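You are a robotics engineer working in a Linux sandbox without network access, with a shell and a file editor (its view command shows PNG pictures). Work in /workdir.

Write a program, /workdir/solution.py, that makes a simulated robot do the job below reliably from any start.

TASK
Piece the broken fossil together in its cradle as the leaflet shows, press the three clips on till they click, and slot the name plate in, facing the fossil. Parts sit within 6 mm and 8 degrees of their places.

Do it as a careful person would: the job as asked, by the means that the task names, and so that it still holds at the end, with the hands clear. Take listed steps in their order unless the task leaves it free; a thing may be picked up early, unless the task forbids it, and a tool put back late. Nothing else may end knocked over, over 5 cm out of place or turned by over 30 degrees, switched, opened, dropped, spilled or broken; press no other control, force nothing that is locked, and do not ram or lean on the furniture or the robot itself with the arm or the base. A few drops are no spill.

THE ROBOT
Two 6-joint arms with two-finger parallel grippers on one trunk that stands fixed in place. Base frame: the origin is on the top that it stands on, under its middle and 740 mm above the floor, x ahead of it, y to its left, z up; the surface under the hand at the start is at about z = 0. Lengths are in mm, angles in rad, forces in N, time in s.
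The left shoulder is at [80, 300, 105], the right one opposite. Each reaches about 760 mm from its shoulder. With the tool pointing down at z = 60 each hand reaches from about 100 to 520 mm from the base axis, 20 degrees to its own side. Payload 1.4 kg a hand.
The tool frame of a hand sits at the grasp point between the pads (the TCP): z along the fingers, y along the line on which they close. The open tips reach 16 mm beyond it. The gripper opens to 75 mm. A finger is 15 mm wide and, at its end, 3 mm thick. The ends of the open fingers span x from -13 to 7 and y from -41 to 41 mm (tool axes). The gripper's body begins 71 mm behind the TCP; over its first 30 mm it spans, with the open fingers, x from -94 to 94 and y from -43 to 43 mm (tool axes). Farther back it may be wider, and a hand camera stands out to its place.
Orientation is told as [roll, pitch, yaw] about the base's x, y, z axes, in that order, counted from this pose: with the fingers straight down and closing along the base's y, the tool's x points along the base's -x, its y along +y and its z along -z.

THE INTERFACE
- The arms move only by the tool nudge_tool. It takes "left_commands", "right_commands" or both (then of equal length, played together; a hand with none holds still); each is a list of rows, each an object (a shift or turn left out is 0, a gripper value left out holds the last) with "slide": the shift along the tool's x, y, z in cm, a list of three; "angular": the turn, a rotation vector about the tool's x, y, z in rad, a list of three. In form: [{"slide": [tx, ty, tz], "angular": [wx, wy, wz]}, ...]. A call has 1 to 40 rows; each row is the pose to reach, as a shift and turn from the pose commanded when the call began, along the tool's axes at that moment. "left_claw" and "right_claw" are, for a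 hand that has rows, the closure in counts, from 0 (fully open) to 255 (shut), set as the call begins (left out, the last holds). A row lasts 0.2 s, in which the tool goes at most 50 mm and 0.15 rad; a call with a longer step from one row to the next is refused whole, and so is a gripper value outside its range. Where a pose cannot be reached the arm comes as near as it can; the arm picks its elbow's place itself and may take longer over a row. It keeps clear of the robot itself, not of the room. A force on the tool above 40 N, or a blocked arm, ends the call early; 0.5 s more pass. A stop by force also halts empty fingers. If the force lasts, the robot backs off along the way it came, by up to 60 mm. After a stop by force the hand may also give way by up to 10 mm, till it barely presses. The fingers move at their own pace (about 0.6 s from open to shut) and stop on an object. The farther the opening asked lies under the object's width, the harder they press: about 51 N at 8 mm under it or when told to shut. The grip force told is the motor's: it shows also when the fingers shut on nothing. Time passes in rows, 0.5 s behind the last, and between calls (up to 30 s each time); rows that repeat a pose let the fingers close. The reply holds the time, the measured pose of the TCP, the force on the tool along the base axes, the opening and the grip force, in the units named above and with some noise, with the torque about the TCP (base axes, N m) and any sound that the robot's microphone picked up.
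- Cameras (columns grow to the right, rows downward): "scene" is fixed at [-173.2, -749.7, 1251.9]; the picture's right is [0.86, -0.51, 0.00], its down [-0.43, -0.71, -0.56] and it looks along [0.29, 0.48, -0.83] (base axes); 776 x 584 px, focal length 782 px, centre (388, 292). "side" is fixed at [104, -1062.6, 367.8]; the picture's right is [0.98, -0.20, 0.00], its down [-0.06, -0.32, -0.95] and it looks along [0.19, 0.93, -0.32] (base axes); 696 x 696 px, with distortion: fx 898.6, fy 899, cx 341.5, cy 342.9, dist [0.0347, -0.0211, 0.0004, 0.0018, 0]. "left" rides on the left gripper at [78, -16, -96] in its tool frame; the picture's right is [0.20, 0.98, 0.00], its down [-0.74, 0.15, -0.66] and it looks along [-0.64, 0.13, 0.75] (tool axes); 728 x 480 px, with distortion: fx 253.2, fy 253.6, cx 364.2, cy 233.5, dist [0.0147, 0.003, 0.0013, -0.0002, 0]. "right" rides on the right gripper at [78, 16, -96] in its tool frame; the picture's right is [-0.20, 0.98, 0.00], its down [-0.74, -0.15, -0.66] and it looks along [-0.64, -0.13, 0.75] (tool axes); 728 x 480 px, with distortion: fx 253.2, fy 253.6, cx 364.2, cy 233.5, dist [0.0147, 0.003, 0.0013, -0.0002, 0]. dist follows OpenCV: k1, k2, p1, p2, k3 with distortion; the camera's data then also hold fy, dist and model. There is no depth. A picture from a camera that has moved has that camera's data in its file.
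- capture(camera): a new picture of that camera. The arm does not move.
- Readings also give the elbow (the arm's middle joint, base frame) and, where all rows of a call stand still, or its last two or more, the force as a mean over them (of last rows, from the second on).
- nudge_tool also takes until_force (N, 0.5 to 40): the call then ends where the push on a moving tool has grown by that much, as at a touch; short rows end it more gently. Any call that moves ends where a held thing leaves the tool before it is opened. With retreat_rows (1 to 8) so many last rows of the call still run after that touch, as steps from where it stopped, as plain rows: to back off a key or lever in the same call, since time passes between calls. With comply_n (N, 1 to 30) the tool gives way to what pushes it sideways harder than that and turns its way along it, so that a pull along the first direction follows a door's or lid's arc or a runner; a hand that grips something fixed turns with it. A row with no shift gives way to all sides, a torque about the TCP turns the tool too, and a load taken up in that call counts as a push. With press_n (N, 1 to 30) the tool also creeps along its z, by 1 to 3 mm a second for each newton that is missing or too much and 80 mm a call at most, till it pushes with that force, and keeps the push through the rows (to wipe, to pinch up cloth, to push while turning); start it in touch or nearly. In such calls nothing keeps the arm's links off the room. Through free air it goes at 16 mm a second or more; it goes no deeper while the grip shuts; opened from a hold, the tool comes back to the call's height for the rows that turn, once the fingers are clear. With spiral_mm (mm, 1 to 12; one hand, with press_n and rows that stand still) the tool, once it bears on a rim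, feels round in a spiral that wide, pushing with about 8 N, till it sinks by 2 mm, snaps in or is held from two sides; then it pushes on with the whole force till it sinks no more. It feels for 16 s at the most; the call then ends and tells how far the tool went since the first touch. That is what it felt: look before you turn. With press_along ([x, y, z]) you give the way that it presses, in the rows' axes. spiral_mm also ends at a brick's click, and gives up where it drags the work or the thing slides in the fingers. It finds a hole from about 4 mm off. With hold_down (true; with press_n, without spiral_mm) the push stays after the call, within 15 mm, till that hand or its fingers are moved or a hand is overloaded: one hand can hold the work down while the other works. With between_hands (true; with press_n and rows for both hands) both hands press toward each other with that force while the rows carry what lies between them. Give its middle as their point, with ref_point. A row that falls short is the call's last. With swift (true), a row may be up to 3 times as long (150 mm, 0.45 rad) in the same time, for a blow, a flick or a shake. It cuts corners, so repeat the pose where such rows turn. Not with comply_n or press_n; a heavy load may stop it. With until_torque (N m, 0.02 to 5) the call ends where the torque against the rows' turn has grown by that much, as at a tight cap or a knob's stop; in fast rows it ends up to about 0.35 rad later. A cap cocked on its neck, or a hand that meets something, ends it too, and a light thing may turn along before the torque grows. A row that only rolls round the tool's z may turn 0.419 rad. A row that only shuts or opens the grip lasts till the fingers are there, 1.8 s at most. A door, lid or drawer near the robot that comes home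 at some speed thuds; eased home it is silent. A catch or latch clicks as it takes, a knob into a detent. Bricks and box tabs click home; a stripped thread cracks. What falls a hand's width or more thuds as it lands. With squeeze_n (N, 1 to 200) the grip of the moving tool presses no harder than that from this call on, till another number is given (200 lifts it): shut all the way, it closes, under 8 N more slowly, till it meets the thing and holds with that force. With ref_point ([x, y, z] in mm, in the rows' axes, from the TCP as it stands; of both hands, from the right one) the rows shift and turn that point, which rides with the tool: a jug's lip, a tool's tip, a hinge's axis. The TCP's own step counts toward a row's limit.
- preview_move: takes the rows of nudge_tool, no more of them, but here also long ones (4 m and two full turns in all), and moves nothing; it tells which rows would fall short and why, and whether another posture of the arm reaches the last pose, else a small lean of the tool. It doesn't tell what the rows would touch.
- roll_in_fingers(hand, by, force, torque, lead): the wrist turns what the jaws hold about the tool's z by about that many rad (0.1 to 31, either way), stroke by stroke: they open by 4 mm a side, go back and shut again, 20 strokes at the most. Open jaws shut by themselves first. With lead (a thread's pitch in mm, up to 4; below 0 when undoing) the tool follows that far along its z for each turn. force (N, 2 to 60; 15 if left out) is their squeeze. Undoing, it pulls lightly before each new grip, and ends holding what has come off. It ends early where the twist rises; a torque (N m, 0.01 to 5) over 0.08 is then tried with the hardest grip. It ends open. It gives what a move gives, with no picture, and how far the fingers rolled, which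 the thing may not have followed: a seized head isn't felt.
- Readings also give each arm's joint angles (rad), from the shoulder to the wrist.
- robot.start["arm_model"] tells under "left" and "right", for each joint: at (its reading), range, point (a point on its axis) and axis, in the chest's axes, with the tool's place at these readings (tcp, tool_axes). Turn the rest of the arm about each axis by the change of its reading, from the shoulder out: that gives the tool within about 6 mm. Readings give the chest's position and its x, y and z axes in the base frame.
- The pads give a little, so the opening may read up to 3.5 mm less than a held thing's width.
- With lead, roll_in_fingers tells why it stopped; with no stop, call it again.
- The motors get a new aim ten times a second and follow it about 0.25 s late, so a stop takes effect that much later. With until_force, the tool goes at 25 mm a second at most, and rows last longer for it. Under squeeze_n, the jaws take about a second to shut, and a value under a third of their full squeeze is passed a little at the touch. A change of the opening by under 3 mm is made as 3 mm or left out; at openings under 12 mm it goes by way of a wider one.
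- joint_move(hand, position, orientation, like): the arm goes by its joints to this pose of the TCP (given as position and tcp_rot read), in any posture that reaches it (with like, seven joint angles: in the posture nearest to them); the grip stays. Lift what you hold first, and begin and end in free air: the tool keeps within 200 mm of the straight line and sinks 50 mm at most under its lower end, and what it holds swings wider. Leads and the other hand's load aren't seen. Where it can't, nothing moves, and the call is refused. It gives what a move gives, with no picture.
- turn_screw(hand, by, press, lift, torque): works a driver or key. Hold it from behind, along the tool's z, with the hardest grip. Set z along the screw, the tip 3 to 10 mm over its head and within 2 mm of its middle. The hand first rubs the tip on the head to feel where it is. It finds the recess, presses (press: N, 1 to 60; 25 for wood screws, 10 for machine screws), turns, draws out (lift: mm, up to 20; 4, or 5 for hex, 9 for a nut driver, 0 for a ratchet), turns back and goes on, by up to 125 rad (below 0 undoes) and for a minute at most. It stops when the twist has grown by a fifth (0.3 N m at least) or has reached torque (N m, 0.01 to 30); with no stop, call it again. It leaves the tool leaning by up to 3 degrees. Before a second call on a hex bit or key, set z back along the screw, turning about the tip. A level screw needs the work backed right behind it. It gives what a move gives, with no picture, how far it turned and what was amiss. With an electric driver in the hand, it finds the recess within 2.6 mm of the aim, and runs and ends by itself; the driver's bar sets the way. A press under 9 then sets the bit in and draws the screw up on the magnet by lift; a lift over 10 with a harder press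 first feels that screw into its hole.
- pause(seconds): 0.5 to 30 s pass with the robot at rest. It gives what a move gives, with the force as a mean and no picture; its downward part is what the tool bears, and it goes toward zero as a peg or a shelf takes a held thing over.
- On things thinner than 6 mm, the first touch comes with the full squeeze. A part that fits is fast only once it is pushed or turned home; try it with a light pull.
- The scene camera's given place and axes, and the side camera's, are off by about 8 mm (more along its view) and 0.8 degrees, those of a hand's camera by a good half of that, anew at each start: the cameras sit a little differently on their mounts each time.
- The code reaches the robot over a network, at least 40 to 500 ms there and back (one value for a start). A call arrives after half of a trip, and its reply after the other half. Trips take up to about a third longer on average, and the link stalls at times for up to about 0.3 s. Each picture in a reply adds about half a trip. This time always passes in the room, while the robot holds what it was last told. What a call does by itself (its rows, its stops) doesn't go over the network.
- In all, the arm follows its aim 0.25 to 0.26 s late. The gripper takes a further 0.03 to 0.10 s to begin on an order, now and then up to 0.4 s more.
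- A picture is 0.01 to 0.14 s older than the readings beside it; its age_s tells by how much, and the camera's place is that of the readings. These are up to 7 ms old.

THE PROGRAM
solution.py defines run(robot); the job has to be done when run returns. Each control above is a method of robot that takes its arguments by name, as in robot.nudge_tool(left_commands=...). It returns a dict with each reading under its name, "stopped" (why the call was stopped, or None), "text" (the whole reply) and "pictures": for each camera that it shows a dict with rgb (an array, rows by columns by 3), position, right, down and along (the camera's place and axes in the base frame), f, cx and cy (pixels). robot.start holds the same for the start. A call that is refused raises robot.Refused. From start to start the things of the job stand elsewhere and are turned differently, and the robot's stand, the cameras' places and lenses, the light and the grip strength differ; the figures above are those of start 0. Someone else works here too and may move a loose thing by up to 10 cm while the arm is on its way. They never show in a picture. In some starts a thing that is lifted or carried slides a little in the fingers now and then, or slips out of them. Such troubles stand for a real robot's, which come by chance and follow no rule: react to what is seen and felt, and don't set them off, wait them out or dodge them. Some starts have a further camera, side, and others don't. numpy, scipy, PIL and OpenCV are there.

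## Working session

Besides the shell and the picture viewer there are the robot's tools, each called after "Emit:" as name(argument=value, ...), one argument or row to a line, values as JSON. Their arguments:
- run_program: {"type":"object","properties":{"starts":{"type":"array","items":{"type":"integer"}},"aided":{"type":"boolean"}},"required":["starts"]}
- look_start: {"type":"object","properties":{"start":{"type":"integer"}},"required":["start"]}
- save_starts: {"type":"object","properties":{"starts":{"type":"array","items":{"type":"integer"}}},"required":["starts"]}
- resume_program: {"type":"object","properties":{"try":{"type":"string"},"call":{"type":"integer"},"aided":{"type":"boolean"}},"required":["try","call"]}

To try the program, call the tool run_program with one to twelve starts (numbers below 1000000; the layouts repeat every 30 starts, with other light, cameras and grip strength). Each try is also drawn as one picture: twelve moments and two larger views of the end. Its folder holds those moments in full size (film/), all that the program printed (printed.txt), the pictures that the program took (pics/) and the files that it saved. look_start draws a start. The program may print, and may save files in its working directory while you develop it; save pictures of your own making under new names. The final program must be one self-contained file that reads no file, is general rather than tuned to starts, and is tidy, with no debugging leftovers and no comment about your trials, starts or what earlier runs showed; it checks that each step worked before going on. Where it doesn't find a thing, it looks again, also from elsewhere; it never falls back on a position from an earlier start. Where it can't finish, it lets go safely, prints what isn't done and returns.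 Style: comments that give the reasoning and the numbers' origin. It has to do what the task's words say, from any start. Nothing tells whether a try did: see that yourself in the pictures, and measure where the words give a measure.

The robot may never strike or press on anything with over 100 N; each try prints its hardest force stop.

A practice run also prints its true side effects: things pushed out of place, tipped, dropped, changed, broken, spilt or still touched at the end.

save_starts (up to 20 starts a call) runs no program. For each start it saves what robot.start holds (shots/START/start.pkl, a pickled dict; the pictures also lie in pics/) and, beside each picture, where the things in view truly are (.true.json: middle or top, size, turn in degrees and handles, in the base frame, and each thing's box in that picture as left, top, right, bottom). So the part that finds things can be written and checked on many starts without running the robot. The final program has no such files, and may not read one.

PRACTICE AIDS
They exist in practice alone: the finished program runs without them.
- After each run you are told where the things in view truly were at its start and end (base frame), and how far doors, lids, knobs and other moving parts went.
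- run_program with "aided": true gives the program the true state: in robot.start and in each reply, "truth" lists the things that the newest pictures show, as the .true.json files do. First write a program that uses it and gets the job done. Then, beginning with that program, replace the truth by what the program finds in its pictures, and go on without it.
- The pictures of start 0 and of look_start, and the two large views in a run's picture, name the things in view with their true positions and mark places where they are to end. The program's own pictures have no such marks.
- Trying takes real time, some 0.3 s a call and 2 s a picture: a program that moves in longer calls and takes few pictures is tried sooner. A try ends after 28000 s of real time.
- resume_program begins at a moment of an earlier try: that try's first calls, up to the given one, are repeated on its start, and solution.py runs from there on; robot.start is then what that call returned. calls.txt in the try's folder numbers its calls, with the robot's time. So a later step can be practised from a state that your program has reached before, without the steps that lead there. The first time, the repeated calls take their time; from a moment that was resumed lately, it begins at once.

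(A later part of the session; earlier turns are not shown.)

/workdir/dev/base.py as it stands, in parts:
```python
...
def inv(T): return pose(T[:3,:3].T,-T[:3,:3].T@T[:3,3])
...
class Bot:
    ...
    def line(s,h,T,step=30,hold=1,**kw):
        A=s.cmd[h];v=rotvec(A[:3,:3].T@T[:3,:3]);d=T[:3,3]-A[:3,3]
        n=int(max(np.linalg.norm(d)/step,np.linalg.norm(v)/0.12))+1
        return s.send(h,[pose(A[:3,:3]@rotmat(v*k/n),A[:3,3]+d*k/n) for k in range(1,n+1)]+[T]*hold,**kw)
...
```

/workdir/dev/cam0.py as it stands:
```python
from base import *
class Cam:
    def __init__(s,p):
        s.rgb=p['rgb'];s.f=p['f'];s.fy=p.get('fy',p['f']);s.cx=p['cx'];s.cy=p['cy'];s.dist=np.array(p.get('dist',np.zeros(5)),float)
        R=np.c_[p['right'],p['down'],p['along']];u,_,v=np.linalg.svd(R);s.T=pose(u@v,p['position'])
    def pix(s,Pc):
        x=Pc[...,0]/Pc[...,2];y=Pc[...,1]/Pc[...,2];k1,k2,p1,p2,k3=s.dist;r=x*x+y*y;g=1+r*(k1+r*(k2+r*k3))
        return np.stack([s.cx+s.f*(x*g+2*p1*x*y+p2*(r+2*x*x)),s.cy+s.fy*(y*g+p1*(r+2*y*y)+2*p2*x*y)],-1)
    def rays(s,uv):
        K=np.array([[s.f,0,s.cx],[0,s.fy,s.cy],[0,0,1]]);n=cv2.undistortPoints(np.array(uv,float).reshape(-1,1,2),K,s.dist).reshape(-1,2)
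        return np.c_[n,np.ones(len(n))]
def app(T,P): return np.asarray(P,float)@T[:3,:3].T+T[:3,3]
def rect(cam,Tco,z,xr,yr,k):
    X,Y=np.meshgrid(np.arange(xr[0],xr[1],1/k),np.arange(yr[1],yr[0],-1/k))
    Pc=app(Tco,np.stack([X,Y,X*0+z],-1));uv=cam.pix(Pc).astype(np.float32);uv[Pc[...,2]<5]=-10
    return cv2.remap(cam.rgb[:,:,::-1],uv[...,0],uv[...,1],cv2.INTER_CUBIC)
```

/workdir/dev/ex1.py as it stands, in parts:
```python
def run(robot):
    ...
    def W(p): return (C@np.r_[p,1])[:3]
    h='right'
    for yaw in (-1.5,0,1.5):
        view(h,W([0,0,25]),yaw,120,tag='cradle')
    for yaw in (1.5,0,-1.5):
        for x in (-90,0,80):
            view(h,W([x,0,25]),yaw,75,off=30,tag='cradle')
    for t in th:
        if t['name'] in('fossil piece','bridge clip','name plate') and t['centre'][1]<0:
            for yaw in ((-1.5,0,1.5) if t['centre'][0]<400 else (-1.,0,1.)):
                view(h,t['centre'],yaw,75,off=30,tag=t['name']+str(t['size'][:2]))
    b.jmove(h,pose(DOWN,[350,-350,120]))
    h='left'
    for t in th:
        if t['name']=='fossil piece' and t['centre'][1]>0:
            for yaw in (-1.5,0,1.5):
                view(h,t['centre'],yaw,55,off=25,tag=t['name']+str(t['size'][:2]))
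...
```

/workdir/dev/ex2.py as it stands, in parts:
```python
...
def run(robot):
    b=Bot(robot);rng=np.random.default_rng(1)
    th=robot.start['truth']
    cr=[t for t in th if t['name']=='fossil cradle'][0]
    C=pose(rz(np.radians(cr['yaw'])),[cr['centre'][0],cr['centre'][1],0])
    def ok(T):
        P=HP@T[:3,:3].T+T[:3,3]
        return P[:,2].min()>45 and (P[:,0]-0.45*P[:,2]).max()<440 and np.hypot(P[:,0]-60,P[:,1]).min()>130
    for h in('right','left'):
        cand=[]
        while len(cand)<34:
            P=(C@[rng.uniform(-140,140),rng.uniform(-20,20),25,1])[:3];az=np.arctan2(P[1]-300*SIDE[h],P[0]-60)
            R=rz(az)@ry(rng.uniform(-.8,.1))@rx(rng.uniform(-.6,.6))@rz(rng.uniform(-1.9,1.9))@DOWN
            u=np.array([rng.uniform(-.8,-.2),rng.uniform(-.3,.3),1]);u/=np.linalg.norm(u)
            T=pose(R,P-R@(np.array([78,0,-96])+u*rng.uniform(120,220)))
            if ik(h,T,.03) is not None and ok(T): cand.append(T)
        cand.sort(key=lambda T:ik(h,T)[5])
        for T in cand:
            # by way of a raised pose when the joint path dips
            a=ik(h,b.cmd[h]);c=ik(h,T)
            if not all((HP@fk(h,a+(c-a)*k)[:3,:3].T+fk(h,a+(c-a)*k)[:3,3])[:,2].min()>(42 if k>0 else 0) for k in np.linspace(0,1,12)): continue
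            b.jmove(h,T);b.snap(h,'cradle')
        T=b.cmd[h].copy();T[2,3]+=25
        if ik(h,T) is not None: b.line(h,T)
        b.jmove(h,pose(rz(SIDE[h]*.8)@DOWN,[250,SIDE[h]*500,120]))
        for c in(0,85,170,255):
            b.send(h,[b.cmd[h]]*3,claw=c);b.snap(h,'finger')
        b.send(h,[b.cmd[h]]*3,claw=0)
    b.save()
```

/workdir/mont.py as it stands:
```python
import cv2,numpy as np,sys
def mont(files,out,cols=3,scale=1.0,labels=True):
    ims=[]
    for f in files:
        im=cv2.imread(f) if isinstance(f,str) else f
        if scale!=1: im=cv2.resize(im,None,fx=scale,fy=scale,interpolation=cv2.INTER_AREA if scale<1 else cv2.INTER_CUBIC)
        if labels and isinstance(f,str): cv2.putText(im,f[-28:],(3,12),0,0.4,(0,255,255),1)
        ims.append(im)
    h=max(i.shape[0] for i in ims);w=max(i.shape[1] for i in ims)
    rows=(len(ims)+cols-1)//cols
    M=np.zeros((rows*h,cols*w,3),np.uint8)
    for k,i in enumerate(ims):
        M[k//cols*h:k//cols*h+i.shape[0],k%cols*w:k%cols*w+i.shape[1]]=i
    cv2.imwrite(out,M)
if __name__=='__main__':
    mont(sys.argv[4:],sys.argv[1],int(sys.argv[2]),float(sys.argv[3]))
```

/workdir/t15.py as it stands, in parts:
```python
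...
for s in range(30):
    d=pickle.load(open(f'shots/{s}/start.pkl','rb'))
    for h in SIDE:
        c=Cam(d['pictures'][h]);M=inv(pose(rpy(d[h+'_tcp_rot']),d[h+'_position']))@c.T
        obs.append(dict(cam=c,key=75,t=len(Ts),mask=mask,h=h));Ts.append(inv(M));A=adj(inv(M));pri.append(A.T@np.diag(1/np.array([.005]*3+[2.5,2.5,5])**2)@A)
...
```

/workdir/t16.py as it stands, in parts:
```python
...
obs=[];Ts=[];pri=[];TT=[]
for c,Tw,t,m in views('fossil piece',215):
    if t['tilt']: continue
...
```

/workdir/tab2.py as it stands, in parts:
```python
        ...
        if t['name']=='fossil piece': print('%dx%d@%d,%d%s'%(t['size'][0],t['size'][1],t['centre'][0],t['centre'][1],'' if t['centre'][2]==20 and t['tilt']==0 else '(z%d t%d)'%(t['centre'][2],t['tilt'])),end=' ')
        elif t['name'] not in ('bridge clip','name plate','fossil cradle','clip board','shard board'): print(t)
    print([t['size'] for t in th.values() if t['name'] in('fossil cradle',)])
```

View /workdir/v/a.png

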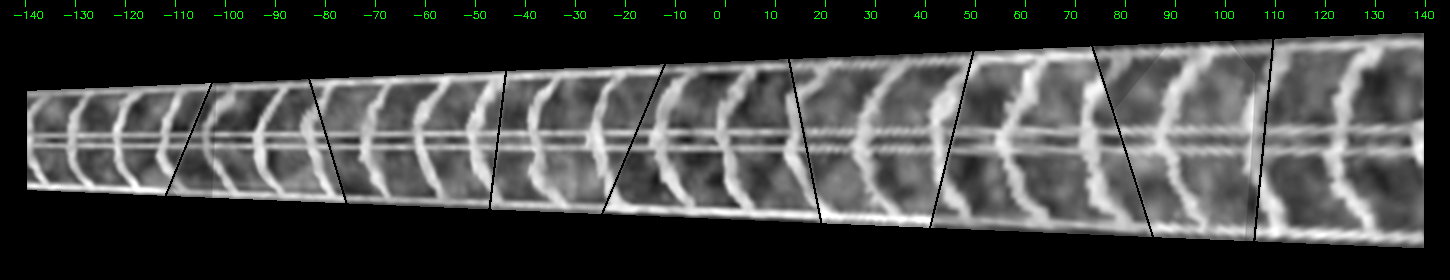

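```bash
cd /workdir && cat > t17.py <<'E'
import sys;sys.path.insert(0,'dev')
from cam0 import *
from mont import mont
import glob
for f in glob.glob('runs/00[56]*/log.pkl'):
    L=[t for p in pickle.load(open(f,'rb'))['pics'] for t in p['truth'] if t['name'] not in('fossil piece','bridge clip','name plate','fossil cradle','clip board','shard board')]
    print({(t['name'],str(t['centre']),str(t['size']),t['yaw'],t['tilt']) for t in L})
o=[]
for s in range(30):
    c=Cam(pickle.load(open(f'shots/{s}/start.pkl','rb'))['pictures']['scene']);k=.3
    im=rect(c,inv(c.T),0,(-50,700),(-720,560),k);im=np.clip(im*(130/np.median(im[im>0])),0,255).astype(np.uint8)
    for x in(450,500): cv2.line(im,(int((x+50)*k),0),(int((x+50)*k),500),(0,255,0),1)
    cv2.putText(im,str(s),(3,15),0,.5,(0,255,255));o.append(im)
mont(o,'v/a.png',8,1)
E
python3 t17.py
```

```text
{('fossil leaflet', '[596.0, 32.0, 133.0]', '[420.0, 193.0, 265.0]', -94.0, 0)}
{('fossil leaflet', '[613.0, -203.0, 133.0]', '[420.0, 193.0, 265.0]', -95.0, 0)}
{('fossil leaflet', '[603.0, 12.0, 133.0]', '[420.0, 193.0, 265.0]', -94.0, 0)}
{('fossil leaflet', '[613.0, -203.0, 133.0]', '[420.0, 193.0, 265.0]', -95.0, 0)}
```

View /workdir/v/a.png

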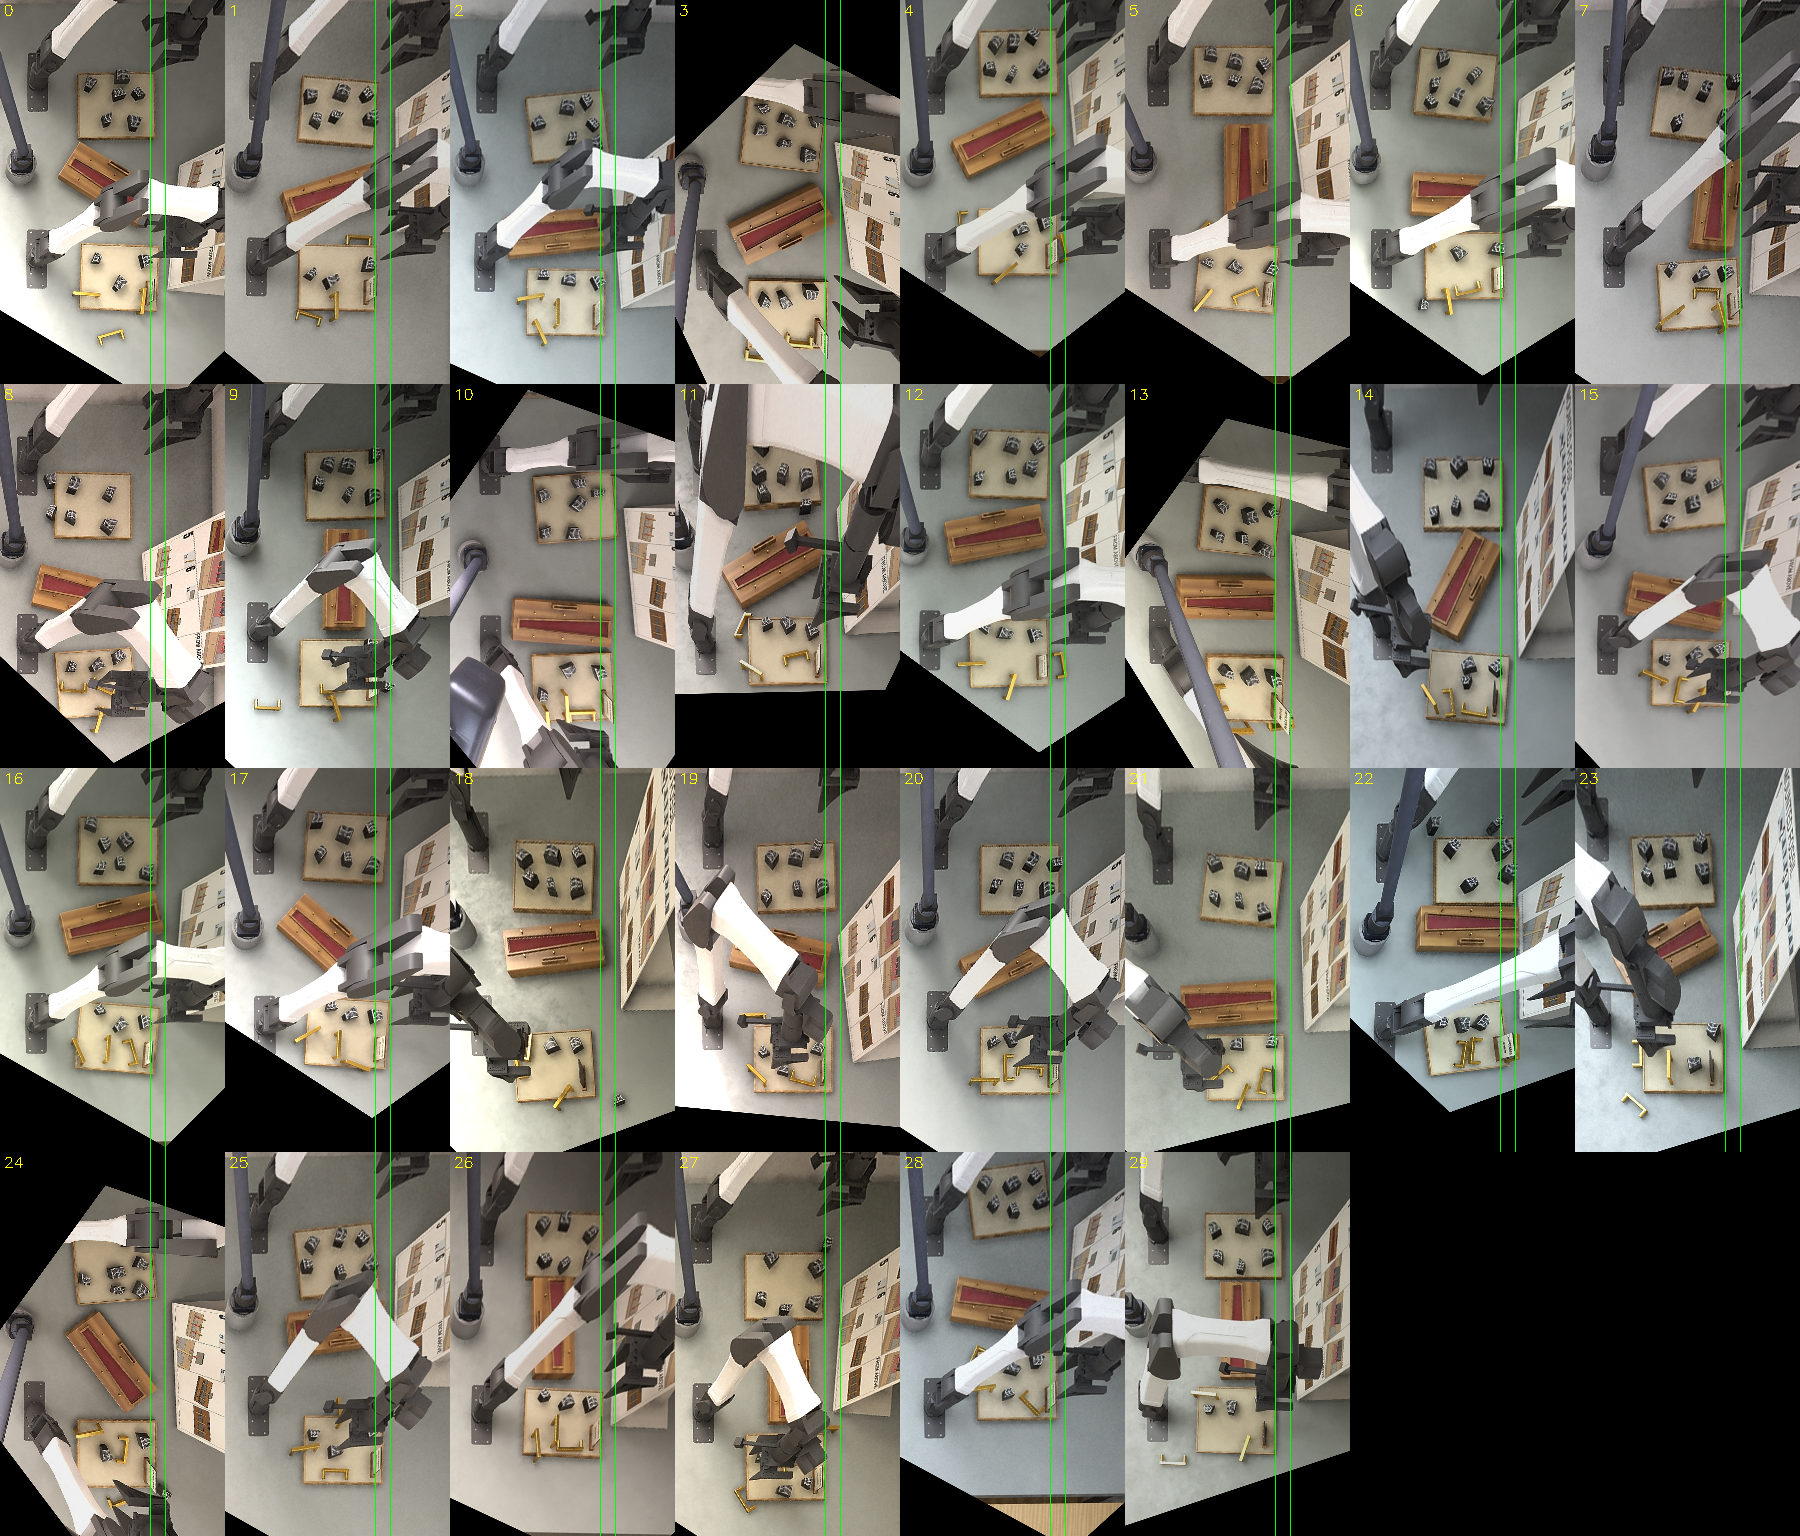

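```bash
cd /workdir; ls; ls dev; ls runs; cat dev/base.py; cat dev/cam0.py
```

```text
armx.pkl
cr.pkl
cr2.pkl
cr3.pkl
cr4.pkl
cr5.pkl
cr6.pkl
crfits.pkl
dev
fi.pkl
kin0.py
mont.py
pi.pkl
pi2.pkl
pics
runs
shots
solution.py
start0
t1.py
t10.py
t11.py
t12.py
t13.py
t14.py
t15.py
t16.py
t17.py
t2.py
t3.py
t4.py
t5.py
t6.py
t7.py
t8.py
t9.py
tab.py
tab2.py
tex.npy
v
zoom.py
am0.py
am1.py
base.py
cam0.py
cr0.py
data0.py
edge0.py
edge1.py
ex1.py
ex2.py
002_start1
004_start0
005_start0
006_start0
006_start17
006_start6
import numpy as np, pickle, time, cv2
from scipy.spatial.transform import Rotation
np.set_printoptions(precision=3,suppress=True,linewidth=160)
DOWN=np.diag([-1.,1,-1])
def rx(a): c,s=np.cos(a),np.sin(a); return np.array([[1,0,0],[0,c,-s],[0,s,c]])
def ry(a): c,s=np.cos(a),np.sin(a); return np.array([[c,0,s],[0,1,0],[-s,0,c]])
def rz(a): c,s=np.cos(a),np.sin(a); return np.array([[c,-s,0],[s,c,0],[0,0,1]])
def pose(R=None,t=(0,0,0)):
    T=np.eye(4)
    if R is not None: T[:3,:3]=R
    T[:3,3]=t; return T
def inv(T): return pose(T[:3,:3].T,-T[:3,:3].T@T[:3,3])
def rotvec(R): return Rotation.from_matrix(R).as_rotvec()
def rotmat(v): return Rotation.from_rotvec(v).as_matrix()
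def rpy(a): return Rotation.from_euler('xyz',a).as_matrix()@DOWN
def wrap(a): return (a+np.pi)%(2*np.pi)-np.pi
SIDE={'left':1,'right':-1}
UP,FX,FZ,WR=264.,245.,60.,74.
TCPW=np.array([44.,0,166.3])
LO=np.array([-2.58,-1.535,-1.535,-3.106,-1.535,-2.059]);HI=np.array([2.58,2.059,1.483,-0.035,1.535,2.059])
def canon(h,q):
    s=SIDE[h]; return np.array([-s*q[0],q[1],q[3]-np.pi/2,q[4]-np.pi/2,s*(q[5]-np.pi/2),s*q[6]])
def fk(h,a,links=False):
    R=rz(a[0]);p0=np.array([60,300*SIDE[h],105.])+R@[20,0,0]
    R=R@ry(a[1]);p1=p0+R@[0,0,UP]
    R=R@ry(a[2]);p2=p1+R@[FX,0,FZ]
    R=R@ry(a[3]);p3=p2+R@[0,0,-WR]
    R=R@rx(a[4])@rz(a[5])@DOWN
    T=pose(R,p3+R@TCPW)
    return (T,[p0,p1,p2,p3]) if links else T
def ik(h,T,margin=0.0):
    R=T[:3,:3];w=T[:3,3]-R@TCPW-[60,300*SIDE[h],105.]
    a0=np.arctan2(w[1],w[0]);M=rz(-a0)@R@DOWN
    a4=np.arcsin(np.clip(-M[1,2],-1,1));p=np.arctan2(M[0,2],M[2,2]);a5=np.arctan2(M[1,0],M[1,1])
    x=np.hypot(w[0],w[1])-20+WR*np.sin(p);z=w[2]+WR*np.cos(p)
    F=np.hypot(FX,FZ);d=np.hypot(x,z);c=(UP**2+d*d-F*F)/(2*UP*d)
    if abs(c)>0.995: return None
    a1=np.arctan2(x,z)-np.arccos(c)
    pf=np.arctan2(-(z-UP*np.cos(a1)),x-UP*np.sin(a1))+np.arctan2(FZ,FX)
    a=np.array([a0,a1,pf-a1,p-pf,a4,a5])
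    if np.any(a<LO+margin) or np.any(a>HI-margin): return None
    return a
class Bot:
    def __init__(s,robot):
        s.robot=robot;s.r=robot.start;s.log=[];s.cmd={h:s.read(h) for h in SIDE};s.pics=[]
    def read(s,h): return pose(rpy(s.r[h+'_tcp_rot']),s.r[h+'_position'])
    def q(s,h): return canon(h,s.r[h+'_joint angles'])
    def send(s,h,Ts,claw=None,**kw):
        for i in range(0,len(Ts),40):
            C=inv(s.cmd[h]);rows=[]
            for T in Ts[i:i+40]:
                D=C@T;rows.append({'slide':(D[:3,3]/10).tolist(),'angular':rotvec(D[:3,:3]).tolist()})
            a={h+'_commands':rows}
            if claw is not None: a[h+'_claw']=int(claw)
            s.r=s.robot.nudge_tool(**a,**kw)
            s.cmd[h]=Ts[i:i+40][-1]
            s.log.append(dict(h=h,cmd=s.cmd[h],r={k:v for k,v in s.r.items() if k not in('pictures','truth')},n=len(rows),kw=kw))
            if s.r['stopped'] or 'out of reach' in s.r['text']: print('STOP',s.r['stopped'],[l for l in s.r['text'].split('\n') if 'reach' in l]); return False
        return True
    def jmove(s,h,T,**kw):
        a=ik(h,s.cmd[h]);b=ik(h,T)
        if b is None: print('no ik');return False
        if a is None: a=s.q(h)
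        n=1
        while True:
            Ts=[fk(h,a+(b-a)*k/n) for k in range(n+1)]
            if all(np.linalg.norm((inv(A)@B)[:3,3])<40 and np.linalg.norm(rotvec((inv(A)@B)[:3,:3]))<0.13 for A,B in zip(Ts,Ts[1:])): break
            n+=1
        return s.send(h,Ts[1:]+[T],**kw)
    def line(s,h,T,step=30,hold=1,**kw):
        A=s.cmd[h];v=rotvec(A[:3,:3].T@T[:3,:3]);d=T[:3,3]-A[:3,3]
        n=int(max(np.linalg.norm(d)/step,np.linalg.norm(v)/0.12))+1
        return s.send(h,[pose(A[:3,:3]@rotmat(v*k/n),A[:3,3]+d*k/n) for k in range(1,n+1)]+[T]*hold,**kw)
    def snap(s,h,tag=''):
        r=s.robot.capture(camera=h);p=r['pictures'][h]
        s.pics.append(dict(h=h,tag=tag,pic=p,truth=r.get('truth'),r={k:v for k,v in s.r.items() if k not in('pictures','truth')},cmd=s.cmd.get(h)))
        return p
    def save(s): pickle.dump(dict(log=s.log,pics=s.pics,start=s.robot.start),open('log.pkl','wb'))
from base import *
class Cam:
    def __init__(s,p):
        s.rgb=p['rgb'];s.f=p['f'];s.fy=p.get('fy',p['f']);s.cx=p['cx'];s.cy=p['cy'];s.dist=np.array(p.get('dist',np.zeros(5)),float)
        R=np.c_[p['right'],p['down'],p['along']];u,_,v=np.linalg.svd(R);s.T=pose(u@v,p['position'])
    def pix(s,Pc):
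        x=Pc[...,0]/Pc[...,2];y=Pc[...,1]/Pc[...,2];k1,k2,p1,p2,k3=s.dist;r=x*x+y*y;g=1+r*(k1+r*(k2+r*k3))
        return np.stack([s.cx+s.f*(x*g+2*p1*x*y+p2*(r+2*x*x)),s.cy+s.fy*(y*g+p1*(r+2*y*y)+2*p2*x*y)],-1)
    def rays(s,uv):
        K=np.array([[s.f,0,s.cx],[0,s.fy,s.cy],[0,0,1]]);n=cv2.undistortPoints(np.array(uv,float).reshape(-1,1,2),K,s.dist).reshape(-1,2)
        return np.c_[n,np.ones(len(n))]
def app(T,P): return np.asarray(P,float)@T[:3,:3].T+T[:3,3]
def rect(cam,Tco,z,xr,yr,k):
    X,Y=np.meshgrid(np.arange(xr[0],xr[1],1/k),np.arange(yr[1],yr[0],-1/k))
    Pc=app(Tco,np.stack([X,Y,X*0+z],-1));uv=cam.pix(Pc).astype(np.float32);uv[Pc[...,2]<5]=-10
    return cv2.remap(cam.rgb[:,:,::-1],uv[...,0],uv[...,1],cv2.INTER_CUBIC)
```

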